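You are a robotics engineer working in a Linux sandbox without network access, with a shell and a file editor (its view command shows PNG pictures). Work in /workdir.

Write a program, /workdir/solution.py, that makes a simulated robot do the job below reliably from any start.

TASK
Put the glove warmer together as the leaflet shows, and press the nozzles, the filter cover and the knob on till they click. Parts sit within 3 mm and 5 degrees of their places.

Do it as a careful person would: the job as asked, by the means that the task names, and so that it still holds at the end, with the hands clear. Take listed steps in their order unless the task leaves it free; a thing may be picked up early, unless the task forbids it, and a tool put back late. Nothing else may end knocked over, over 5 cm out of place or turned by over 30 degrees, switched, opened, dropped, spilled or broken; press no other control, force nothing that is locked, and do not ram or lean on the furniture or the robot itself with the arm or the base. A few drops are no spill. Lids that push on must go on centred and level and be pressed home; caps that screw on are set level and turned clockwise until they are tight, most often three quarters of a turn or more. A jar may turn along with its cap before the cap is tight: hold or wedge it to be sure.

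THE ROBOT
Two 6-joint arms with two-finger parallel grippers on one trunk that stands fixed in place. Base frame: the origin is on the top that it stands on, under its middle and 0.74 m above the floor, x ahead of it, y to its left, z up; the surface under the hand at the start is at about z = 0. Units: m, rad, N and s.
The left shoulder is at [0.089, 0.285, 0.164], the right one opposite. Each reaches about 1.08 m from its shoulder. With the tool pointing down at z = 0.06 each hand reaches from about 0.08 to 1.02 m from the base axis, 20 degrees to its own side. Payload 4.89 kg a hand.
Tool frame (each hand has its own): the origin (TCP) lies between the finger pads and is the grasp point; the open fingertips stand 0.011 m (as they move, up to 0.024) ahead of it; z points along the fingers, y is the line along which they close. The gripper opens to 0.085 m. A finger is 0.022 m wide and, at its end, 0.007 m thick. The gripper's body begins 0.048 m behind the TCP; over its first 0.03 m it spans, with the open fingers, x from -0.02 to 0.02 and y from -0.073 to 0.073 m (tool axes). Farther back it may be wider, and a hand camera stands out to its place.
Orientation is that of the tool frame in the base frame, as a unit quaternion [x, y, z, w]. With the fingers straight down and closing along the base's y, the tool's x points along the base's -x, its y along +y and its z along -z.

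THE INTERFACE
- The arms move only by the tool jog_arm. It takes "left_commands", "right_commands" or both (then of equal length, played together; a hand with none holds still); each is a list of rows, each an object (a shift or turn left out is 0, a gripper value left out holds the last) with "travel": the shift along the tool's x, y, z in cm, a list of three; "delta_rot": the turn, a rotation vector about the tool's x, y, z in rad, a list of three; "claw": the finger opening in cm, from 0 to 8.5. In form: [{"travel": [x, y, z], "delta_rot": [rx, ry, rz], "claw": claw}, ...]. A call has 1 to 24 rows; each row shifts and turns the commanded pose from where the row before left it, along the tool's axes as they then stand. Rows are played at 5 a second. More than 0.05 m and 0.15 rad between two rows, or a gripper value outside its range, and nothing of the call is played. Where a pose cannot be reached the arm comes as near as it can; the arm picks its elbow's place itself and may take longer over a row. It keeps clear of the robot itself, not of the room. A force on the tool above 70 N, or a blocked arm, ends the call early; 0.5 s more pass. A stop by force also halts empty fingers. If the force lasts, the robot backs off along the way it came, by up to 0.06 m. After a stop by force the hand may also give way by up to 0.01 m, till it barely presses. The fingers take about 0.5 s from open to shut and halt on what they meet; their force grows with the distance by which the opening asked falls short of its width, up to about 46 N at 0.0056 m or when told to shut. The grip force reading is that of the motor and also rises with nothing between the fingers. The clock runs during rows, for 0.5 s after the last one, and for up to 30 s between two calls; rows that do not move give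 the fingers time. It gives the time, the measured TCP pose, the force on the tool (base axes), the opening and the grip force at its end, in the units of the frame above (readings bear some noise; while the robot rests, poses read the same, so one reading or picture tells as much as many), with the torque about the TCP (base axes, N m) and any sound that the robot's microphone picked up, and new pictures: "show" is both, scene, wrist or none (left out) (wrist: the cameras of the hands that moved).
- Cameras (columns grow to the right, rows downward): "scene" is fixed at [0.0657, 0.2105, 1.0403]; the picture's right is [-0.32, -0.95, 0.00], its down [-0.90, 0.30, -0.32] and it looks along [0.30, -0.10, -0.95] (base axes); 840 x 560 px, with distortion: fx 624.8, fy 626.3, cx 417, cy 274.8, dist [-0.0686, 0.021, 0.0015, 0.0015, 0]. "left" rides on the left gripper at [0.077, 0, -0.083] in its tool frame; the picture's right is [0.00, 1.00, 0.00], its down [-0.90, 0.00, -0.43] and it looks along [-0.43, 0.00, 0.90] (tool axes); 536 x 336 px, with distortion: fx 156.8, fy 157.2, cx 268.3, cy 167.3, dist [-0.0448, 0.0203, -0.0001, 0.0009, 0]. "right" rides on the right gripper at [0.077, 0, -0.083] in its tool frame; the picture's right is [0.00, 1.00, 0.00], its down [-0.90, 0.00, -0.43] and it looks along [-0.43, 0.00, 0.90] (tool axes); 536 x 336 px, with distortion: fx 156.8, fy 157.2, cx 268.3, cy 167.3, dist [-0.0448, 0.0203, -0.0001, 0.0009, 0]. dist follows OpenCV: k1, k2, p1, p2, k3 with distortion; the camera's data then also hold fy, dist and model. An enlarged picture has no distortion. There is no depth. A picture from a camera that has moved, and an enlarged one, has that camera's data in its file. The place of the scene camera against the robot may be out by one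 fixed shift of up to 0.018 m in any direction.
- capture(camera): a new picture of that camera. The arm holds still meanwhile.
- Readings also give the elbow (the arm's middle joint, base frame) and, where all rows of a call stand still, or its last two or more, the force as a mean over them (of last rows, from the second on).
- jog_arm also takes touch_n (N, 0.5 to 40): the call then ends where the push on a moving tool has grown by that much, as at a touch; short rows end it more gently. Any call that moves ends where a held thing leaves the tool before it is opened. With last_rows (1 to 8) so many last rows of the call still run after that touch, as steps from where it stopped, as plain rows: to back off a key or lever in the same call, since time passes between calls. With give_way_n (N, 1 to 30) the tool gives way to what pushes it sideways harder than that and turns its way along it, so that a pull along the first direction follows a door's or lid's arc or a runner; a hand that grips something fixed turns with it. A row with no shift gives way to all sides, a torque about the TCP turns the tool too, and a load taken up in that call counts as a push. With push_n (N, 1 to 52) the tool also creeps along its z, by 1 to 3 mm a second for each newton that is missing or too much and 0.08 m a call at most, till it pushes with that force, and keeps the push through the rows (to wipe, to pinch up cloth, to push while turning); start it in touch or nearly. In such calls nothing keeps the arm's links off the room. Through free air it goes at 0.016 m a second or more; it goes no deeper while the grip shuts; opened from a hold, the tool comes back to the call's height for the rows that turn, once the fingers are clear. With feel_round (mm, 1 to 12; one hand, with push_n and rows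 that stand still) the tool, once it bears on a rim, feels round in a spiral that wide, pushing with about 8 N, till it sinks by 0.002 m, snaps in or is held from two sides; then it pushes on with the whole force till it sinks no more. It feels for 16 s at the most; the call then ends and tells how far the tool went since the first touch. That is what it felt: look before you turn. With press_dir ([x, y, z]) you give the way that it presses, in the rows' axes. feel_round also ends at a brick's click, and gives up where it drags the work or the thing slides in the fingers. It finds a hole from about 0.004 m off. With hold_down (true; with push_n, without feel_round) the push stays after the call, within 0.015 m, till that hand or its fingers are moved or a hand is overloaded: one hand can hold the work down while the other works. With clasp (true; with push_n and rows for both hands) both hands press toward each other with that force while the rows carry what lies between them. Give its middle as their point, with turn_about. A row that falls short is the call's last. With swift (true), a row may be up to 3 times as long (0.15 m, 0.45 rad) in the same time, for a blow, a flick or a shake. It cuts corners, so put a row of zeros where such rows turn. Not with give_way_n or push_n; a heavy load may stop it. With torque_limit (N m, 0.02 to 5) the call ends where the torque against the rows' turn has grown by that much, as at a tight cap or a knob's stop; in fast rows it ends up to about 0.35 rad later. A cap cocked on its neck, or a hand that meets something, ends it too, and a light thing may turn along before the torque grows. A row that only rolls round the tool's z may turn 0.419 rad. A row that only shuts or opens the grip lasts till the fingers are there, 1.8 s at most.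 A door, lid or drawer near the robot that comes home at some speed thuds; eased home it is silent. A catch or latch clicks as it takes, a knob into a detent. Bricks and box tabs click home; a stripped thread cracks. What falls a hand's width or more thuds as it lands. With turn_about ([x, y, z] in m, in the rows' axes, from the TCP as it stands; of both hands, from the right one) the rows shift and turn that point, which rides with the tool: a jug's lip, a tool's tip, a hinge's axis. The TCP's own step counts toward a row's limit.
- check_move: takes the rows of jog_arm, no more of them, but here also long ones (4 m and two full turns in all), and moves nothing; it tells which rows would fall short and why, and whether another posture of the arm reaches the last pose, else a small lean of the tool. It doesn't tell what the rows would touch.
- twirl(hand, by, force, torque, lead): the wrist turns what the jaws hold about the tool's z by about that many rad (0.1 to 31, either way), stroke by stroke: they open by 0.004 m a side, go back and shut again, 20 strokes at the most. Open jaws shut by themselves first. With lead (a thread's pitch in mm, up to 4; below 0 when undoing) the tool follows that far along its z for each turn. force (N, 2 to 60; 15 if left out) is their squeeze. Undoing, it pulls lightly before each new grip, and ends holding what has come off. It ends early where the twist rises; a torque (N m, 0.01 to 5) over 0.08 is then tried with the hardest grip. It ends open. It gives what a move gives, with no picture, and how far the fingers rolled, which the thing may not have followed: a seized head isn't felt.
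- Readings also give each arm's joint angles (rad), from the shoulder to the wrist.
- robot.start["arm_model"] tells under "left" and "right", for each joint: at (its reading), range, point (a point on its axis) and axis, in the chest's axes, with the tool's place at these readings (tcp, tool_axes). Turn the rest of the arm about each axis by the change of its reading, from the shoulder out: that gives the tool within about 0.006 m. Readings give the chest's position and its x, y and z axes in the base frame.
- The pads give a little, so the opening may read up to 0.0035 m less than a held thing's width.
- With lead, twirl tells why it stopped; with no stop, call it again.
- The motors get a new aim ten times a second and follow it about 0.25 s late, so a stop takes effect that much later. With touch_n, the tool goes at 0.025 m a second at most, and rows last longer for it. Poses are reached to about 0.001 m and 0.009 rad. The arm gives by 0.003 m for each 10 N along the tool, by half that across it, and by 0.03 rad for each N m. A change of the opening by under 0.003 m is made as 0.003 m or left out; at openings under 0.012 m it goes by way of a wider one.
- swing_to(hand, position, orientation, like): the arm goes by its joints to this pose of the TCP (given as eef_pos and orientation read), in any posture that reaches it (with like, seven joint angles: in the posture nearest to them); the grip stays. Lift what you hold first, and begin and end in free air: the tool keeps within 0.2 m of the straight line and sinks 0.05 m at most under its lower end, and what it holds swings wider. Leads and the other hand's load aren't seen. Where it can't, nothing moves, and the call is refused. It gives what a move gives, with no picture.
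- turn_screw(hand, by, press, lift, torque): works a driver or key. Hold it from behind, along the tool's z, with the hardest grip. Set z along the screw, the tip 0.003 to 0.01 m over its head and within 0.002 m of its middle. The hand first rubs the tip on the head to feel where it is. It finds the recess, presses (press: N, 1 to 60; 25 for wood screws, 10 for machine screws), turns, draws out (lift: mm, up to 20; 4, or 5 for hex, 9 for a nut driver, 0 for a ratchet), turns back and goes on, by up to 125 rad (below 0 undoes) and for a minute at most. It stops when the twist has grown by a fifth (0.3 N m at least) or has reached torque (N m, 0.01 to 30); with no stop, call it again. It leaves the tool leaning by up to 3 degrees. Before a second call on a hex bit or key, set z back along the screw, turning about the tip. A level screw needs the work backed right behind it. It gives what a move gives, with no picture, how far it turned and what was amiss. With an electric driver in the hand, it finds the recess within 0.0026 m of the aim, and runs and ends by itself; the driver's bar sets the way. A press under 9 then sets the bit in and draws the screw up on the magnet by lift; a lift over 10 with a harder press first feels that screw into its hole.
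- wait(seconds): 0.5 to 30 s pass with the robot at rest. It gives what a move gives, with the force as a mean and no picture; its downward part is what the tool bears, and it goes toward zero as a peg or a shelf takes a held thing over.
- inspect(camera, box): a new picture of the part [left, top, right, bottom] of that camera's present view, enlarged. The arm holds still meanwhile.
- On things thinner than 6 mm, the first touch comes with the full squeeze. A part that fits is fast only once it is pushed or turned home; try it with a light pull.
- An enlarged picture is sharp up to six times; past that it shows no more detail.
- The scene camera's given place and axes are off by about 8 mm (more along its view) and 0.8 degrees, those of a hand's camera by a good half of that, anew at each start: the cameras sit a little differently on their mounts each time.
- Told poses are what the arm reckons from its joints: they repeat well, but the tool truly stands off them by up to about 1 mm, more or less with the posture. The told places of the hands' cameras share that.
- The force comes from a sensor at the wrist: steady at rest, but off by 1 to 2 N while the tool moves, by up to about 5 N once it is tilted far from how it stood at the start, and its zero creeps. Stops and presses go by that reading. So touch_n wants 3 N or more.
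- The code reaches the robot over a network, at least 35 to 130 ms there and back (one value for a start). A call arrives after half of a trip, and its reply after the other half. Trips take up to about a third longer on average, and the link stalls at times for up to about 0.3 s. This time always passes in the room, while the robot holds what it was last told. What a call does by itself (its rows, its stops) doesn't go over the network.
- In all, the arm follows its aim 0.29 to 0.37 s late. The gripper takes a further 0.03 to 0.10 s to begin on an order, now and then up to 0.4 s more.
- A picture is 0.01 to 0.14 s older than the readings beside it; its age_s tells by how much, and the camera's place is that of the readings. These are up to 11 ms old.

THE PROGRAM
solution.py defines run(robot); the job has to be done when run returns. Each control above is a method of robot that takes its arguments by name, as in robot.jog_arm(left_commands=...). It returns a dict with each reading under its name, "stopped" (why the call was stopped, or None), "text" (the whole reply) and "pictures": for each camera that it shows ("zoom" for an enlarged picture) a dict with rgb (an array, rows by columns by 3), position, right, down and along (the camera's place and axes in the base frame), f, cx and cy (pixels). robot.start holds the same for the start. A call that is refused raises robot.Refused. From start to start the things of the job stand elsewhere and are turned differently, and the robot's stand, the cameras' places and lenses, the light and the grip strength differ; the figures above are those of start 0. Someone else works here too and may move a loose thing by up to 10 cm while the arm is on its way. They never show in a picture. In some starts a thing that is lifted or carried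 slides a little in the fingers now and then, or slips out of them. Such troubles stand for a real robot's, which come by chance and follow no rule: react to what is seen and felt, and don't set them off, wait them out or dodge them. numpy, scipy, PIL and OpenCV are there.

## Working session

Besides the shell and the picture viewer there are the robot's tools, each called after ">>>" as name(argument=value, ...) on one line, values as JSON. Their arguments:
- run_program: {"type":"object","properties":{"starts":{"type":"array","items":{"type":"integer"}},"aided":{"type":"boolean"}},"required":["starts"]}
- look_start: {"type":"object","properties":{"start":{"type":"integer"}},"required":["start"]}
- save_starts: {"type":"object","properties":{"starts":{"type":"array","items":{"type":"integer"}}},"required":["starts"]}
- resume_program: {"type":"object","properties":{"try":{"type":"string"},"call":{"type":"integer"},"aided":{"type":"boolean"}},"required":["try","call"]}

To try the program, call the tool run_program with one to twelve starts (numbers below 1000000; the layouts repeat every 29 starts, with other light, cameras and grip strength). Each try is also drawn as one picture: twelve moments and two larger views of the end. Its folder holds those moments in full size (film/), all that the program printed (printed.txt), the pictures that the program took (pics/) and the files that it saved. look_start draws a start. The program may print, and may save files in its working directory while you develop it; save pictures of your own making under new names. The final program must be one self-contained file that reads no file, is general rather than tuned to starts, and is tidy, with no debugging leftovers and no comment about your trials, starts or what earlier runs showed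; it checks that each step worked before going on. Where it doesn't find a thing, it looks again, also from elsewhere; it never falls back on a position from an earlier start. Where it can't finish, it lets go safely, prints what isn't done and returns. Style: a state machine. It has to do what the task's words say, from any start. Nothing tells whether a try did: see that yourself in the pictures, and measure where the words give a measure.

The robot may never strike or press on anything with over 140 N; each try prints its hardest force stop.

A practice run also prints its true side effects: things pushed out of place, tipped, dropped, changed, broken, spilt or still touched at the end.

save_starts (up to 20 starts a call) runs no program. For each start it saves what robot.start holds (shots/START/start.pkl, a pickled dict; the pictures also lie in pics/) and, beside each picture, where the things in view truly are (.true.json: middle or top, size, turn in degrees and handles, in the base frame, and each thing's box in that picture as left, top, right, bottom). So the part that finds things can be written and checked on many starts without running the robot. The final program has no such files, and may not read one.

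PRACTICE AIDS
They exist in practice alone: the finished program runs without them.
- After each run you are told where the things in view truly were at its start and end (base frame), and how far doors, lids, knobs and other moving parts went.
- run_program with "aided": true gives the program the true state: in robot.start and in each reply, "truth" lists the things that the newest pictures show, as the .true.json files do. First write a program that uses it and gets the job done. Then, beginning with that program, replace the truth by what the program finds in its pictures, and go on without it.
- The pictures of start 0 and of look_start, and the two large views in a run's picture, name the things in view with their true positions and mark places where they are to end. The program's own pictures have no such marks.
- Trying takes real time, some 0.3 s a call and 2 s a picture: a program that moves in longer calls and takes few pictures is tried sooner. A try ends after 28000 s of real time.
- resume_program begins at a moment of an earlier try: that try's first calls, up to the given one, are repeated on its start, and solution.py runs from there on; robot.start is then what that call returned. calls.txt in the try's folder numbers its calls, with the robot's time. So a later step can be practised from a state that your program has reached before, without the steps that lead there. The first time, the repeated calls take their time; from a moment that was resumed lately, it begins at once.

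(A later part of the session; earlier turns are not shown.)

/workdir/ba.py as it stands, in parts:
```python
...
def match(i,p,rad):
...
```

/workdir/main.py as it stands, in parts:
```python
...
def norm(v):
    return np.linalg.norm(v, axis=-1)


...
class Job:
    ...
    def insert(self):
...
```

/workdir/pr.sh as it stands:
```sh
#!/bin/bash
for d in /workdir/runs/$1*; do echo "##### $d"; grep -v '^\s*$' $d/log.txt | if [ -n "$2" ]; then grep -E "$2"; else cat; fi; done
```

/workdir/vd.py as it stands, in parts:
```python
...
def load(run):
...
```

View /workdir/runs/023_start100/film.png

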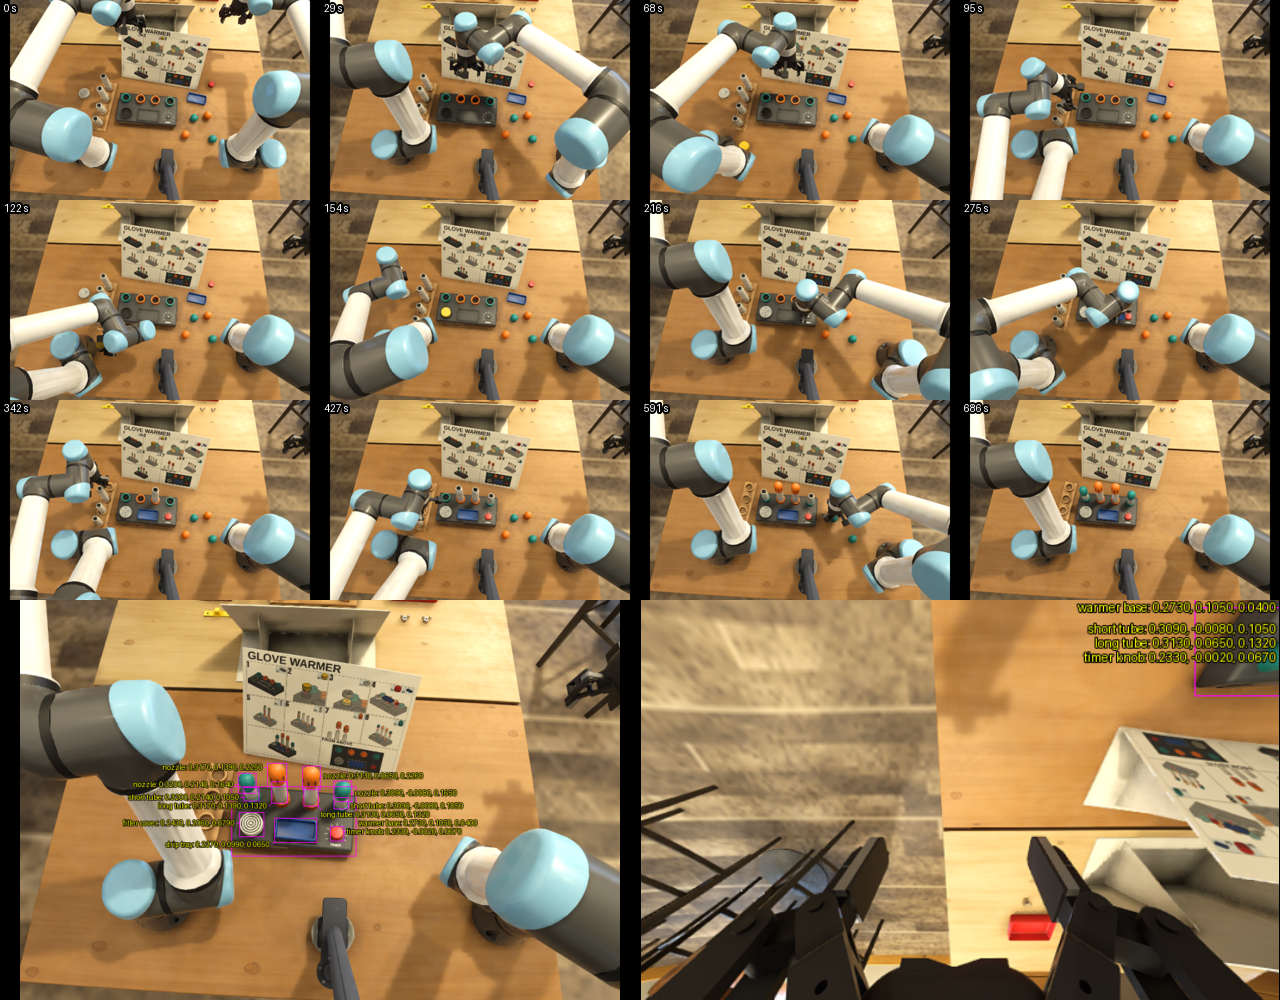

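```bash
cd /workdir && ./pr.sh 022_start34 | sed -n '/teal nozzle/,$p' | tail -n +1 | grep -n '' | sed -n '1,200p' | cut -c1-190 | tail -95
```

```text
12:    peak [-3.1, 3.9, 20.4] at 0.0 0.1 -4.0 end 0.1 0.0 -7.5 8 True
13:press [454-461] t=652.1 cpu 0.0 off 0.3 -0.2 0.7 rot -0.1 -0.1 0.0 F [0.5 1.6 1.4] -> RELEASE
14:    #465 teal nozzle sup 1.00 sight 1.00 moved 0.3 0.3 0.0 tilt 0.0 | err -0.9 1.1 -1.0 tilt 1
15:plan [466-465] t=656.0 cpu 1.1 == teal nozzle left cost 1.5 lean 10 pick 130 at [ 0.316 -0.08   0.   ] 
16:    #469 base(1) sup 0.00 sight 0.00 moved 0.0 0.0 yaw -87.70 | err -0.6 0.3 yaw -88.0
17:    #471 teal nozzle sup 0.83 sight 1.00 moved -1.1 -0.4 0.0 tilt 0.0 | err 0.1 0.4 0.0 tilt 0
18:grasp [472-475] t=674.0 cpu 0.0 gap 0.0381
19:    #479 short tube sup 0.53 sight 1.00 moved 0.9 -2.6 0.0 tilt 0.0 | err 0.7 -2.1 -0.5 tilt 0
20:    #481 teal nozzle sup 0.70 sight 0.67 moved -0.8 -0.3 -0.0 tilt 0.3 | err -1.1 -0.0 0.2 tilt 0
21:    #481 teal nozzle sup 0.71 sight 0.65 moved -2.1 -0.2 1.7 tilt 1.8 | err -2.1 0.8 2.0 tilt 0
22:    #481 teal nozzle sup 0.77 sight 0.62 moved -3.6 -0.2 3.7 tilt 4.5 | err -3.3 1.7 3.9 tilt 0
23:insert: the teal nozzle doesn't go in
24:recover [490-491] t=694.1 cpu 0.0 
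25:plan [492-491] t=694.1 cpu 0.0 
26:    #495 short tube sup 0.16 sight 1.00 moved -0.4 0.9 0.0 tilt 0.0 | err -20.7 20.8 -37.5 tilt 1
27:    #497 base(1) sup 0.00 sight 0.00 moved 0.0 0.0 yaw -87.70 | err -0.6 0.3 yaw -88.0
28:align: the place of the teal nozzle can't be made out
29:recover [498-499] t=701.5 cpu 0.0 
30:plan [500-499] t=701.5 cpu 0.0 
31:    #503 short tube sup 0.21 sight 1.00 moved 3.8 2.3 0.0 tilt 0.0 | err 22.5 25.3 -37.5 tilt 1
32:    #505 base(1) sup 0.00 sight 0.00 moved 0.0 0.0 yaw -87.70 | err -0.6 0.3 yaw -88.0
33:align: the place of the teal nozzle can't be made out
34:recover [506-507] t=710.8 cpu 0.0 
35:plan [508-507] t=710.8 cpu 0.0 
36:    #511 short tube sup 0.18 sight 1.00 moved -0.4 -0.8 0.0 tilt 0.0 | err 27.3 13.1 -37.5 tilt 1
37:    #513 base(1) sup 0.00 sight 0.00 moved 0.0 0.0 yaw -87.70 | err -0.6 0.3 yaw -88.0
38:align: the place of the teal nozzle can't be made out
39:recover [514-515] t=718.4 cpu 0.0 
40:plan [516-515] t=718.4 cpu 0.0 
41:   >> 516 721.0 None snap
42:    #519 teal nozzle sup 0.00 sight 0.65 moved 0.0 0.0 0.0 tilt 0.5 | err 2.4 14.5 -22.2 tilt 52
43:    #519 teal nozzle sup 0.00 sight 0.58 moved 0.6 -2.1 9.2 tilt 1.1 | err 0.1 14.3 -13.0 tilt 52
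44:    #519 teal nozzle sup 0.00 sight 0.19 moved -62.9 -1.4 54.3 tilt 69.0 | err 11.3 76.4 32.5 tilt 52
45:insert [520-523] t=730.2 cpu 0.0 off -0.1 -0.0 -5.9 rot -0.2 -0.1 0.1 F [0.4 2.9 3.5] -> RELEASE
46:    #527 teal nozzle sup 0.23 sight 1.00 moved -4.3 -5.4 0.0 tilt 0.0 | err 3.7 20.6 4.0 tilt 86
47:    #530 teal nozzle sup 0.19 sight 1.00 moved -4.6 -6.2 0.0 tilt 0.0 | err 3.4 19.8 4.0 tilt 86
48:verify: the teal nozzle isn't where it was put
49:recover [532-533] t=741.0 cpu 0.0 
50:plan [534-533] t=741.0 cpu 0.0 
51:    #540 teal nozzle sup 0.52 sight 1.00 moved -0.2 -4.5 0.0 tilt 0.0 | err -0.2 1.5 4.0 tilt 86
52:search [534-540] t=751.8 cpu 0.4 
53:plan [541-540] t=751.8 cpu 1.1 == teal nozzle right cost 1.7 lean 0 pick 120 at [ 0.292 -0.125  0.   ] 
54:    #545 base(1) sup 0.00 sight 0.00 moved 0.0 0.0 yaw -87.70 | err -0.6 0.3 yaw -88.0
55:    #547 teal nozzle sup 0.32 sight 1.00 moved -1.6 -0.5 0.0 tilt 0.0 | err -1.9 0.9 4.0 tilt 86
56:approach: the teal nozzle isn't where it was
57:recover [548-549] t=767.7 cpu 0.0 
58:plan [550-549] t=767.7 cpu 0.0 
59:    #582 teal nozzle sup 0.36 sight 1.00 moved 1.0 -3.3 0.0 tilt 0.0 | err -3.0 6.7 4.0 tilt 86
60:    #582 teal nozzle sup 0.36 sight 1.00 moved 6.1 -9.6 0.0 tilt 0.0 | err 6.1 -31.6 4.0 tilt 86
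61:search: the teal nozzle isn't in sight
62:recover [604-604] t=857.6 cpu 0.0 
63:plan [605-604] t=857.6 cpu 0.0 
64:    #636 teal nozzle sup 0.38 sight 1.00 moved 1.2 -3.9 0.0 tilt 0.0 | err -2.8 6.1 4.0 tilt 86
65:    #636 teal nozzle sup 0.35 sight 1.00 moved 6.2 -9.1 0.0 tilt 0.0 | err 6.2 -31.1 4.0 tilt 86
66:search: the teal nozzle isn't in sight
67:recover [658-658] t=949.2 cpu 0.0 
68:plan [659-658] t=949.2 cpu 0.0 
69:    #690 teal nozzle sup 0.39 sight 1.00 moved 1.2 -4.0 0.0 tilt 0.0 | err -2.8 6.0 4.0 tilt 86
70:    #690 teal nozzle sup 0.38 sight 1.00 moved 6.2 -9.3 0.0 tilt 0.0 | err 6.2 -31.3 4.0 tilt 86
71:search: the teal nozzle isn't in sight
72:recover [712-712] t=1041.8 cpu 0.0 
73:plan [713-712] t=1041.8 cpu 0.0 
74:    #744 teal nozzle sup 0.40 sight 1.00 moved 1.2 -3.9 0.0 tilt 0.0 | err -2.8 6.1 4.0 tilt 86
75:    #744 teal nozzle sup 0.36 sight 1.00 moved 2.1 -9.3 0.0 tilt 0.0 | err 6.1 -31.3 4.0 tilt 86
76:search: the teal nozzle isn't in sight
77:recover [766-766] t=1134.8 cpu 0.0 
78:plan [767-766] t=1134.8 cpu 0.0 
79:    #798 teal nozzle sup 0.41 sight 1.00 moved 1.5 -3.7 0.0 tilt 0.0 | err -2.5 6.3 4.0 tilt 86
80:    #798 teal nozzle sup 0.37 sight 1.00 moved 6.5 -9.0 0.0 tilt 0.0 | err 6.5 -31.0 4.0 tilt 86
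81:search: the teal nozzle isn't in sight
82:recover [820-820] t=1227.0 cpu 0.0 
83:plan [821-820] t=1227.0 cpu 0.0 
84:    #852 teal nozzle sup 0.41 sight 1.00 moved 1.1 -4.1 0.0 tilt 0.0 | err -2.9 5.9 4.0 tilt 86
85:search: the teal nozzle isn't in sight
86:recover [874-874] t=1318.5 cpu 0.0 
87:plan [875-874] t=1318.5 cpu 0.0 
88:    #906 teal nozzle sup 0.37 sight 1.00 moved 1.3 -3.3 0.0 tilt 0.0 | err -2.7 6.7 4.0 tilt 86
89:    #906 teal nozzle sup 0.37 sight 1.00 moved 6.4 -9.2 0.0 tilt 0.0 | err 6.4 -31.2 4.0 tilt 86
90:search: the teal nozzle isn't in sight
91:recover [928-928] t=1410.2 cpu 0.0 
92:plan [929-928] t=1410.2 cpu 0.0 
93:    #960 teal nozzle sup 0.39 sight 1.00 moved 1.2 -3.5 0.0 tilt 0.0 | err -2.8 6.5 4.0 tilt 86
94:search: the teal nozzle isn't in sight
95:recover [982-982] t=1502.0 cpu 0.0 
96:plan [983-982] t=1502.0 cpu 0.0 
97:    #1014 teal nozzle sup 0.41 sight 1.00 moved 1.5 -3.9 0.0 tilt 0.0 | err -2.5 6.1 4.0 tilt 86
98:    #1014 teal nozzle sup 0.36 sight 1.00 moved 2.0 -8.8 0.0 tilt 0.0 | err 6.0 -30.8 4.0 tilt 86
99:search: the teal nozzle isn't in sight
100:recover [1036-1036] t=1593.6 cpu 0.0 
101:plan [1037-1036] t=1593.6 cpu 0.0 
102:    #1068 teal nozzle sup 0.39 sight 1.00 moved 1.5 -4.0 0.0 tilt 0.0 | err -2.5 6.0 4.0 tilt 86
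103:    #1068 teal nozzle sup 0.38 sight 1.00 moved 6.2 -9.0 0.0 tilt 0.0 | err 6.2 -31.0 4.0 tilt 86
104:search: the teal nozzle isn't in sight
105:Not done: teal nozzle.
106:finish [1090-1090] t=1688.0 cpu 0.0 
```

```bash
cd /workdir && for r in runs/019* runs/02[0-2]*; do grep -h -E '^(plan|insert|press) ' $r/log.txt | awk -v r=$r '/^plan/{k=$7" "$8; l=$0; sub(/.*lean /,"",l); sub(/ .*/,"",l)} /^insert/{x=$0; sub(/.*off /,"",x); print k, l, x}' ; done | awk '{print}' > w/ins.txt; python - <<'E'
import re,collections,numpy as np
D=collections.defaultdict(list)
for l in open('/workdir/w/ins.txt'):
    m=re.match(r'(\w+ \w+) (-?\d+) (\S+) (\S+) (\S+) rot (\S+) (\S+) (\S+) F \[(.*)\] -> (\w+)',l)
    if m: D[m[1]].append([float(m[i]) for i in range(2,6)]+[float(x) for x in m[9].split()])
for k,v in D.items():
    v=np.array(v); print(k,len(v),'z',np.percentile(v[:,3],[0,10,50,90,100]).round(1),'xy',np.percentile(np.hypot(v[:,1],v[:,2]),[50,90,100]).round(1),'Fz',np.percentile(v[:,6],[0,50,90,100]).round(1),'Fxy',np.percentile(np.hypot(v[:,4],v[:,5]),[50,90,100]).round(1), collections.Counter(v[:,0]))
E
grep -h -E '^[a-z_]+: ' runs/019*/log.txt runs/02[0-2]*/log.txt | sort | uniq -c | sort -rn
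```

```text
air filter 21 z [-0.3 -0.2  0.1  0.6  1.9] xy [0.4 0.6 0.9] Fz [-4.2  0.5  1.6  2.4] Fxy [0.8 1.4 1.6] Counter({np.float64(40.0): 6, np.float64(20.0): 4, np.float64(30.0): 3, np.float64(10.0): 3, np.float64(50.0): 2, np.float64(-20.0): 1, np.float64(-30.0): 1, np.float64(60.0): 1})
filter cover 22 z [0.9 1.2 1.5 2.5 3.9] xy [0.3 0.6 0.7] Fz [-0.5  1.   1.5  2.2] Fxy [0.6 2.1 3.8] Counter({np.float64(10.0): 10, np.float64(0.0): 7, np.float64(-10.0): 5})
timer knob 21 z [0.6 1.1 1.2 1.4 1.6] xy [0.3 0.4 0.9] Fz [0.1 0.5 1.4 1.7] Fxy [0.4 1.  1.6] Counter({np.float64(0.0): 20, np.float64(10.0): 1})
teal nozzle 37 z [-0.6  7.3  8.1  8.4  9. ] xy [0.3 0.5 0.8] Fz [-0.8  0.   1.1  1.7] Fxy [0.5 1.1 1.3] Counter({np.float64(10.0): 16, np.float64(0.0): 14, np.float64(20.0): 4, np.float64(-10.0): 3})
drip tray 22 z [-0.7 -0.3  0.4  0.7  0.9] xy [0.3 0.6 0.8] Fz [-0.1  1.1  1.8  4.1] Fxy [0.6 1.4 1.6] Counter({np.float64(0.0): 10, np.float64(10.0): 5, np.float64(-10.0): 4, np.float64(50.0): 2, np.float64(30.0): 1})
long tube 43 z [-0.2 -0.1  0.1  0.4  2.2] xy [0.3 0.5 0.7] Fz [-0.3  0.5  0.8  1.6] Fxy [0.5 0.9 1.4] Counter({np.float64(0.0): 43})
short tube 43 z [-0.3 -0.2  0.   0.7  1.6] xy [0.4 0.8 1. ] Fz [-0.4  0.5  1.   1.8] Fxy [0.7 1.5 2.6] Counter({np.float64(10.0): 19, np.float64(20.0): 9, np.float64(0.0): 5, np.float64(-20.0): 5, np.float64(30.0): 4, np.float64(40.0): 1})
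orange nozzle 42 z [ 6.8  7.3  7.8  8.6 10.7] xy [0.4 0.7 1. ] Fz [-0.8 -0.4  0.1  1.9] Fxy [0.6 0.9 1.7] Counter({np.float64(0.0): 38, np.float64(-10.0): 2, np.float64(10.0): 2})
     30 approach: there is no clear way
     11 search: the teal nozzle isn't in sight
      5 align: the place of the teal nozzle can't be made out
      4 insert: the short tube doesn't go in
      4 insert: the drip tray doesn't go in
      4 align: the place of the short tube can't be made out
      3 grasp: the fingers haven't taken the air filter
      3 calibrate: the views of the base don't agree
      2 approach: the teal nozzle isn't where it was
      1 verify: the teal nozzle isn't where it was put
      1 insert: the timer knob doesn't go in
      1 insert: the teal nozzle doesn't go in
      1 insert: the long tube doesn't go in
      1 grasp: the fingers haven't taken the timer knob
      1 grasp: the fingers haven't taken the drip tray
      1 grasp: the filter cover didn't come along
      1 grasp: the air filter didn't come along
      1 finish: there is no clear way
      1 carry: the arm fell short
      1 approach: the timer knob has been moved
      1 approach: the short tube has been moved
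      1 approach: the drip tray has been moved
      1 align: the teal nozzle can't be made out between the fingersgrep: runs/021_start42/log.txt: No such file or directory
```

```bash
cd /workdir && grep -l -E "come along|between the fingers|left the tool|slip" runs/*/log.txt runs/*/printed.txt 2>/dev/null; for f in $(grep -l "come along" runs/*/log.txt); do echo $f; grep -B3 -A8 "come along" $f | cut -c1-200; done; cat w/a3.py; cat w/a4.py
```

```text
runs/019_start17/log.txt
runs/020_start30/log.txt
runs/022_start37/log.txt
runs/009_start4/printed.txt
runs/019_start17/printed.txt
runs/020_start30/printed.txt
runs/020_start30/log.txt
    #83 base(1) sup 0.00 sight 0.00 moved 0.0 0.0 yaw -81.92 | err -1.0 0.3 yaw -82.0
    #85 filter cover sup 1.00 sight 1.00 moved 0.6 -0.3 0.0 tilt 0.0 | err -0.2 0.2 0.0 tilt 0
   >> 89 149.4 stopped in row 7 (left hand): the held thing left the tool; the commanded pose is now the measured one None
grasp: the filter cover didn't come along
recover [90-91] t=152.2 cpu 0.0 
plan [92-91] t=152.2 cpu 0.0 
search [92-99] t=164.0 cpu 0.5 
plan [100-99] t=164.0 cpu 0.6 == filter cover left cost 1.8 lean 10 pick 120 at [0.377 0.518 0.   ] 
    #103 base(1) sup 0.00 sight 0.00 moved 0.0 0.0 yaw -81.92 | err -1.0 0.3 yaw -82.0
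    #105 filter cover sup 0.99 sight 1.00 moved 0.5 -0.3 0.0 tilt 0.0 | err -1.1 0.2 0.0 tilt 0
grasp [106-109] t=182.2 cpu 0.0 gap 0.0554
    #113 base(1) sup 0.93 sight 0.48 moved 0.0 -0.2 yaw -81.90 | err -1.0 0.1 yaw -82.0
runs/022_start37/log.txt
    #59 base(1) sup 1.00 sight 0.05 moved 1.3 1.3 yaw -79.31 | err 2.6 1.5 yaw -79.0
    #61 air filter sup 1.00 sight 1.00 moved 1.7 0.7 0.0 tilt 0.0 | err 0.8 0.1 0.0 tilt 0
   >> 65 106.5 stopped in row 5 (left hand): the held thing left the tool; the commanded pose is now the measured one None
grasp: the air filter didn't come along
recover [66-67] t=109.3 cpu 0.0 
plan [68-67] t=109.3 cpu 0.0 
    #72 air filter sup 0.79 sight 1.00 moved 0.2 0.2 0.0 tilt 0.0 | err -0.8 0.2 0.0 tilt 0
search [68-72] t=115.4 cpu 9.2 
plan [73-72] t=115.4 cpu 0.6 == air filter left cost 1.5 lean 20 pick 160 at [0.268 0.52  0.   ] 
    #76 base(1) sup 1.00 sight 0.06 moved 1.1 1.4 yaw -79.27 | err 2.4 1.5 yaw -79.0
    #78 air filter sup 1.00 sight 1.00 moved 1.2 0.6 0.0 tilt 0.0 | err 0.4 0.8 0.0 tilt 0
grasp [79-82] t=138.6 cpu 0.0 gap 0.0456
import sys; sys.path.insert(0,'/workdir')
from sn import *
def show(name,hand,a,b):
    R=Run(name); print(name)
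    for i in range(a,b+1):
        n,kw,r=R.log[i]
        if n=='inspect': print(i,'inspect'); continue
        rows=kw.get(hand+'_commands',[]); 
        print(i,n,len(rows),{k:v for k,v in kw.items() if 'commands' not in k},[x['claw'] for x in rows if 'claw' in x],'t',r['time'],'p',r1(r[hand+'_eef_pos']),'F',r[hand+'_force'],'gap',r[hand+'_finger_gap'],r[hand+'_finger_force'],'T',r[hand+'_torque'],(r['stopped'] or '')[:18],r.get('heard') or '', r['text'].split('\n')[0][:200] if '-v' in sys.argv else '')
show(sys.argv[1],sys.argv[2],int(sys.argv[3]),int(sys.argv[4]))
import sys; sys.path.insert(0,'/workdir')
from sn import *
R=Run(sys.argv[1]); last={}
for i,(n,kw,r) in enumerate(R.log):
    if int(sys.argv[2])<=i<=int(sys.argv[3]):
      for t in r.get('truth') or []:
        if r.get('pictures') and re.search(sys.argv[4],t['name']): 
            s=f"{t['name']} {t['centre']} tilt {t['tilt']} yaw {t['yaw']} {t.get('foot_top_z')}"
            if s not in last: print(i,s); last[s]=1
```

```bash
cd /workdir && ./pr.sh 022_start37 | tail -75 | cut -c1-170 | awk '!/^recover|^plan \[.*cpu 0.0/' | head -50; cat t4.py
```

```text
    #336 long tube sup 0.99 sight 0.94 moved 0.2 -0.5 0.0 tilt 0.0 | err 1.4 -0.5 -0.0 tilt 0
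    #338 orange nozzle sup 0.98 sight 0.47 moved -0.7 -0.1 -0.2 tilt 0.7 | err 0.5 0.8 1.9 tilt 0
    #338 orange nozzle sup 0.96 sight 0.51 moved 0.1 -0.1 -1.5 tilt 0.2 | err 1.2 0.4 0.5 tilt 0
    #338 orange nozzle sup 0.96 sight 0.50 moved 0.2 -0.1 -1.6 tilt 0.1 | err 1.3 0.4 0.4 tilt 0
    #343 base(1) sup 0.00 sight 0.00 moved 0.0 0.0 yaw -79.35 | err 1.3 0.6 yaw -79.0
insert [339-343] t=494.7 cpu 0.0 off 0.3 0.5 10.7 rot -0.3 -0.1 0.0 F [ 0.1  0.6 -0.6] -> PRESS
   >> 353 506.0 None snap
    peak [-2.6, 0.0, 33.1] at -0.1 0.1 -4.7 end -0.5 -0.1 -8.6 11 True
press [344-354] t=508.1 cpu 0.0 off -0.5 0.7 2.8 rot -0.1 -0.3 -0.0 F [ 0.2  0.7 -0.5] -> RELEASE
    #358 orange nozzle sup 0.86 sight 1.00 moved 0.8 0.4 0.0 tilt 0.0 | err 2.2 -0.1 -0.0 tilt 0
plan [359-358] t=512.1 cpu 0.7 == orange nozzle left cost 1.0 lean 0 pick 130 at [ 0.321 -0.163  0.   ] 
    #362 base(1) sup 0.00 sight 0.00 moved 0.0 0.0 yaw -79.35 | err 1.3 0.6 yaw -79.0
    #364 orange nozzle sup 0.96 sight 1.00 moved 2.2 0.8 0.0 tilt 0.0 | err 1.3 -0.3 0.0 tilt 0
grasp [365-368] t=528.4 cpu 0.0 gap 0.0376
    #372 long tube sup 0.98 sight 0.96 moved -0.1 -0.6 -0.0 tilt 0.0 | err 1.2 -0.5 -0.0 tilt 0
    #374 orange nozzle sup 1.00 sight 0.42 moved -0.5 0.4 -0.0 tilt 0.4 | err 1.1 0.3 0.3 tilt 0
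    #374 orange nozzle sup 1.00 sight 0.42 moved -0.6 0.4 0.0 tilt 0.6 | err 1.0 0.3 0.3 tilt 0
    #374 orange nozzle sup 0.97 sight 0.40 moved -1.1 0.4 0.5 tilt 1.2 | err 0.6 0.6 0.8 tilt 0
    #379 base(1) sup 0.00 sight 0.00 moved 0.0 0.0 yaw -79.35 | err 1.3 0.6 yaw -79.0
insert [375-379] t=540.9 cpu 0.0 off 0.3 -0.7 7.6 rot 0.3 0.1 0.0 F [ 0.2  0.6 -0.5] -> PRESS
   >> 386 548.7 None snap
    peak [-0.7, 1.4, 19.5] at -0.1 0.0 -3.9 end -0.6 0.4 -7.5 8 True
press [380-387] t=550.4 cpu 0.0 off -0.2 -0.0 0.7 rot 0.3 0.1 -0.1 F [ 0.   0.2 -0.8] -> RELEASE
    #391 orange nozzle sup 0.92 sight 1.00 moved 0.0 -0.9 0.0 tilt 0.0 | err 2.2 -0.3 -0.0 tilt 0
plan [392-391] t=554.5 cpu 1.5 == teal nozzle left cost 1.9 lean 10 pick 170 at [ 0.306 -0.09   0.   ] 
    #395 base(1) sup 0.00 sight 0.00 moved 0.0 0.0 yaw -79.35 | err 1.3 0.6 yaw -79.0
    #397 teal nozzle sup 0.00 sight 0.00 moved 0.0 0.0 0.0 tilt 0.0 | err -0.4 -1.1 0.0 tilt 0
approach: the teal nozzle isn't where it was
search: the teal nozzle isn't in sight
plan [454-453] t=666.9 cpu 0.5 == teal nozzle left cost 3.8 lean -40 pick 100 at [ 0.145 -0.17   0.   ] 
approach: there is no clear way
plan [458-457] t=689.2 cpu 0.5 == teal nozzle left cost 5.3 lean -40 pick 100 at [ 0.145 -0.17   0.   ] 
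approach: there is no clear way
plan [459-458] t=702.0 cpu 0.5 == teal nozzle left cost 6.8 lean -40 pick 100 at [ 0.145 -0.17   0.   ] 
approach: there is no clear way
plan [460-459] t=714.9 cpu 0.5 == teal nozzle left cost 8.2 lean -40 pick 100 at [ 0.145 -0.17   0.   ] 
approach: there is no clear way
plan [461-460] t=727.5 cpu 0.5 == teal nozzle left cost 9.7 lean -40 pick 100 at [ 0.145 -0.17   0.   ] 
approach: there is no clear way
plan [462-461] t=740.3 cpu 0.5 == teal nozzle left cost 11.1 lean -40 pick 100 at [ 0.145 -0.17   0.   ] 
approach: there is no clear way
plan [463-462] t=752.7 cpu 0.5 == teal nozzle left cost 12.6 lean -40 pick 100 at [ 0.145 -0.17   0.   ] 
approach: there is no clear way
plan [464-463] t=765.3 cpu 0.5 == teal nozzle left cost 14.0 lean -40 pick 100 at [ 0.145 -0.17   0.   ] 
approach: there is no clear way
plan [465-464] t=777.7 cpu 0.5 == teal nozzle left cost 15.5 lean -40 pick 100 at [ 0.145 -0.17   0.   ] 
approach: there is no clear way
plan [466-465] t=789.8 cpu 0.5 == teal nozzle left cost 16.9 lean -40 pick 100 at [ 0.145 -0.17   0.   ] 
approach: there is no clear way
plan [467-466] t=802.2 cpu 0.6 == teal nozzle left cost 18.4 lean -40 pick 100 at [ 0.145 -0.17   0.   ] 
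from t1 import *
import sys
def full(s):
    w=world_of(start_things(s))
    if w.leaflet is None: w.leaflet=flat_pose(.47,.15,0,-np.pi/2)
    return w
for s in map(int,sys.argv[1:]):
    w=full(s); P=Planner(w); out=''; t=time.time()
    for st in STEPS:
        if not any(p.kind is st.kind and not p.step for p in w.parts): out+=' --'; w.parts.append(Part(st.kind,w.place_of(st),st)); continue
        for n in range(3):
            m=P.move_for(st)
            if m is None: out+=f' NONE({st.kind.name})'; w.parts.remove([p for p in w.parts if p.kind is st.kind and not p.step][0]); w.parts.append(Part(st.kind,w.place_of(st),st)); break
            out+=f' {m.hand[0]}{np.degrees(np.arcsin(m.pick[2,0])):.0f}/{m.cost:.1f}'+('' if m.step else f'[aside {m.part.kind.name} {m.place[:2,3].round(2)}]')
            m.part.frame=m.place; m.part.step=m.step
            if m.step: break
    print(s,out,round(time.time()-t,1),flush=True)
```

```bash
cd /workdir && for f in $(grep -l -E "has been moved|haven't taken" runs/*/log.txt); do echo $f; grep -E "has been moved|haven't taken" $f | cut -c1-200; done; cat > w/a13.py <<'E'
import sys; sys.path.insert(0,'/workdir')
from sn import *
for d in sorted(glob.glob('/workdir/runs/0[12][0-9]_*/log.pkl')):
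    log=pickle.load(open(d,'rb')); seen={}
    for n,kw,r in log:
        for t in r.get('truth') or []:
            if t['name'] in('leaflet','tube holder','warmer base') and t['centre'][0]<.72: seen.setdefault(t['name'],[]).append(np.array(t['centre']))
    print(d.split('/')[-2],{k:round(float(norm(np.array(v)-v[0]).max()),3) for k,v in seen.items()})
E
python w/a13.py
```

```text
runs/017_start17/log.txt
grasp: the fingers haven't taken the drip tray
runs/020_start30/log.txt
grasp: the fingers haven't taken the drip tray
approach: the drip tray has been moved
runs/020_start34/log.txt
approach: the short tube has been moved
runs/020_start42/log.txt
grasp: the fingers haven't taken the air filter
grasp: the fingers haven't taken the air filter
grasp: the fingers haven't taken the air filter
runs/022_start52/log.txt
grasp: the fingers haven't taken the timer knob
approach: the timer knob has been moved
015_start17 {'warmer base': 0.0, 'leaflet': 0.0, 'tube holder': 0.0}
015_start4 {'warmer base': 0.0, 'leaflet': 0.0, 'tube holder': 0.0}
016_start17 {'warmer base': 0.087, 'leaflet': 0.0, 'tube holder': 0.0}
016_start4 {'warmer base': 0.0, 'leaflet': 0.0, 'tube holder': 0.0}
017_start17 {'warmer base': 0.0, 'leaflet': 0.0, 'tube holder': 0.0}
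017_start4 {'warmer base': 0.0, 'leaflet': 0.0, 'tube holder': 0.0}
018_start0 {'warmer base': 0.0, 'leaflet': 0.0, 'tube holder': 0.0}
018_start17 {'warmer base': 0.001, 'leaflet': 0.0, 'tube holder': 0.0}
018_start4 {'warmer base': 0.0, 'leaflet': 0.0, 'tube holder': 0.0}
018_start9 {'warmer base': 0.0, 'leaflet': 0.0, 'tube holder': 0.0}
019_start0 {'warmer base': 0.0, 'leaflet': 0.0, 'tube holder': 0.0}
019_start17 {'warmer base': 0.0, 'leaflet': 0.0, 'tube holder': 0.0}
020_start30 {'warmer base': 0.0, 'leaflet': 0.0, 'tube holder': 0.0}
020_start31 {'warmer base': 0.05, 'leaflet': 0.0, 'tube holder': 0.0}
020_start32 {'warmer base': 0.068, 'leaflet': 0.0, 'tube holder': 0.0}
020_start34 {'warmer base': 0.001, 'leaflet': 0.0, 'tube holder': 0.0}
020_start36 {'warmer base': 0.0, 'leaflet': 0.0, 'tube holder': 0.0}
020_start37 {'warmer base': 0.0, 'leaflet': 0.0, 'tube holder': 0.0}
020_start39 {'warmer base': 0.0, 'leaflet': 0.0, 'tube holder': 0.0}
020_start40 {'warmer base': 0.0, 'leaflet': 0.0, 'tube holder': 0.0}
020_start41 {'warmer base': 0.001, 'leaflet': 0.0, 'tube holder': 0.0}
020_start42 {'warmer base': 0.0, 'leaflet': 0.0, 'tube holder': 0.0}
022_start34 {'warmer base': 0.0, 'leaflet': 0.0, 'tube holder': 0.0}
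022_start37 {'warmer base': 0.0, 'leaflet': 0.0, 'tube holder': 0.0}
022_start42 {'warmer base': 0.001, 'leaflet': 0.0, 'tube holder': 0.0}
022_start43 {'warmer base': 0.0, 'leaflet': 0.0, 'tube holder': 0.0}
022_start44 {'warmer base': 0.0, 'leaflet': 0.0, 'tube holder': 0.0}
022_start45 {'warmer base': 0.0, 'leaflet': 0.0, 'tube holder': 0.0}
022_start47 {'warmer base': 0.0, 'leaflet': 0.0, 'tube holder': 0.0}
022_start50 {'warmer base': 0.0, 'leaflet': 0.0, 'tube holder': 0.0}
022_start51 {'warmer base': 0.0, 'leaflet': 0.0, 'tube holder': 0.0}
022_start52 {'warmer base': 0.0, 'leaflet': 0.0, 'tube holder': 0.0}
```

```bash
cd /workdir && grep -B6 -A12 "short tube has been moved" runs/020_start34/log.txt | cut -c1-180; grep -B3 -A8 "haven't taken" runs/020_start30/log.txt runs/022_start52/log.txt | cut -c1-200; python w/a4.py 020_start34 0 500 'short tube' | head -20
```

```text
    #249 base(1) sup 0.00 sight 0.02 moved 0.0 0.0 yaw -87.54 | err 0.0 0.3 yaw -87.0
insert [245-249] t=377.6 cpu 0.1 off -0.9 0.2 0.3 rot -0.2 -0.2 0.1 F [ 1.5 -1.1 -0.1] -> RELEASE
    #253 short tube sup 0.94 sight 1.00 moved -0.4 -0.3 0.0 tilt 0.0 | err -0.6 -0.1 -0.5 tilt 0
plan [254-253] t=381.6 cpu 0.6 == short tube left cost 1.3 lean 30 pick 130 at [0.19  0.374 0.006] 
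    #257 base(1) sup 0.00 sight 0.00 moved 0.0 0.0 yaw -87.54 | err 0.0 0.3 yaw -87.0
    #257 short tube sup 0.00 sight 1.00 moved 1.9 -1.5 0.0 tilt 0.0 | err 15.6 -7.6 -0.5 tilt 0
approach: the short tube has been moved
recover [258-259] t=392.0 cpu 0.0 
plan [260-259] t=392.0 cpu 0.0 
search [260-266] t=402.6 cpu 0.5 
plan [267-266] t=402.6 cpu 0.4 == short tube left cost 1.7 lean 50 pick 150 at [0.175 0.38  0.006] 
approach: there is no clear way
recover [268-269] t=410.8 cpu 0.0 
plan [270-269] t=410.8 cpu 0.4 == short tube left cost 2.4 lean -40 pick -40 at [0.175 0.38  0.006] 
approach: there is no clear way
recover [270-271] t=420.3 cpu 0.0 
plan [272-271] t=420.3 cpu 0.4 == short tube left cost 2.5 lean 70 pick 170 at [0.175 0.38  0.006] 
approach: there is no clear way
recover [272-273] t=427.8 cpu 0.0 
runs/020_start30/log.txt-plan [165-164] t=256.4 cpu 0.3 == drip tray left cost 1.4 lean 20 pick 86 at [ 0.393 -0.094  0.   ] 
runs/020_start30/log.txt-    #170 base(1) sup 0.96 sight 0.32 moved -0.8 -1.3 yaw -82.11 | err -1.0 0.4 yaw -82.0
runs/020_start30/log.txt-    #172 drip tray sup 1.00 sight 1.00 moved -0.5 -0.2 0.0 tilt 0.0 | err -0.7 0.1 0.0 tilt 0
runs/020_start30/log.txt:grasp: the fingers haven't taken the drip tray
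runs/020_start30/log.txt-recover [177-178] t=282.3 cpu 0.0 
runs/020_start30/log.txt-plan [179-178] t=282.3 cpu 0.3 == drip tray left cost 1.4 lean 20 pick 87 at [ 0.392 -0.094  0.   ] 
runs/020_start30/log.txt-    #181 base(1) sup 0.98 sight 0.32 moved -0.8 -1.1 yaw -82.15 | err -1.0 0.6 yaw -82.0
runs/020_start30/log.txt-    #181 drip tray sup 0.00 sight 1.00 moved 0.0 0.0 0.0 tilt 0.0 | err -6.7 80.1 0.0 tilt 0
runs/020_start30/log.txt-approach: the drip tray has been moved
runs/020_start30/log.txt-recover [182-183] t=287.6 cpu 0.0 
runs/020_start30/log.txt-plan [184-183] t=287.6 cpu 0.0 
runs/020_start30/log.txt-search [184-191] t=300.0 cpu 0.7 
--
runs/022_start52/log.txt-plan [117-116] t=184.7 cpu 1.5 == timer knob right cost 1.5 lean 0 pick -120 at [ 0.444 -0.138  0.   ] 
runs/022_start52/log.txt-    #122 base(1) sup 0.94 sight 0.38 moved 1.2 -0.3 yaw -85.85 | err 0.7 -0.2 yaw -86.0
runs/022_start52/log.txt-    #124 timer knob sup 0.81 sight 1.00 moved -1.5 -0.3 0.0 tilt 0.0 | err -0.0 1.5 0.0 tilt 0
runs/022_start52/log.txt:grasp: the fingers haven't taken the timer knob
runs/022_start52/log.txt-recover [129-130] t=210.7 cpu 0.0 
runs/022_start52/log.txt-plan [131-130] t=210.7 cpu 1.5 == timer knob right cost 1.5 lean 0 pick -120 at [ 0.442 -0.138  0.   ] 
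runs/022_start52/log.txt-    #133 base(1) sup 0.98 sight 0.38 moved -0.2 0.4 yaw -85.44 | err -0.7 0.5 yaw -86.0
runs/022_start52/log.txt-    #133 timer knob sup 0.00 sight 1.00 moved 0.0 0.0 0.0 tilt 0.0 | err 53.0 -10.5 0.0 tilt 0
runs/022_start52/log.txt-    #133 timer knob sup 0.94 sight 1.00 moved 1.8 1.0 0.0 tilt 0.0 | err 0.8 1.0 0.0 tilt 0
runs/022_start52/log.txt-approach: the timer knob has been moved
runs/022_start52/log.txt-recover [134-135] t=217.3 cpu 0.0 
runs/022_start52/log.txt-plan [136-135] t=217.3 cpu 1.3 == timer knob left cost 1.6 lean 0 pick 130 at [ 0.39  -0.127  0.   ] 
0 short tube [0.176, 0.38, 0.056] tilt 0 yaw -87.0 [0.006, 0.105]
0 short tube [0.242, 0.383, 0.056] tilt 0 yaw -87.0 [0.006, 0.105]
242 short tube [0.341, 0.008, 0.157] tilt 0 yaw -145.0 [0.108, 0.207]
249 short tube [0.321, 0.043, 0.105] tilt 0 yaw -145.0 [0.055, 0.154]
266 short tube [0.188, 0.43, 0.028] tilt 108 yaw 37.0 [-0.008, 0.063]
```

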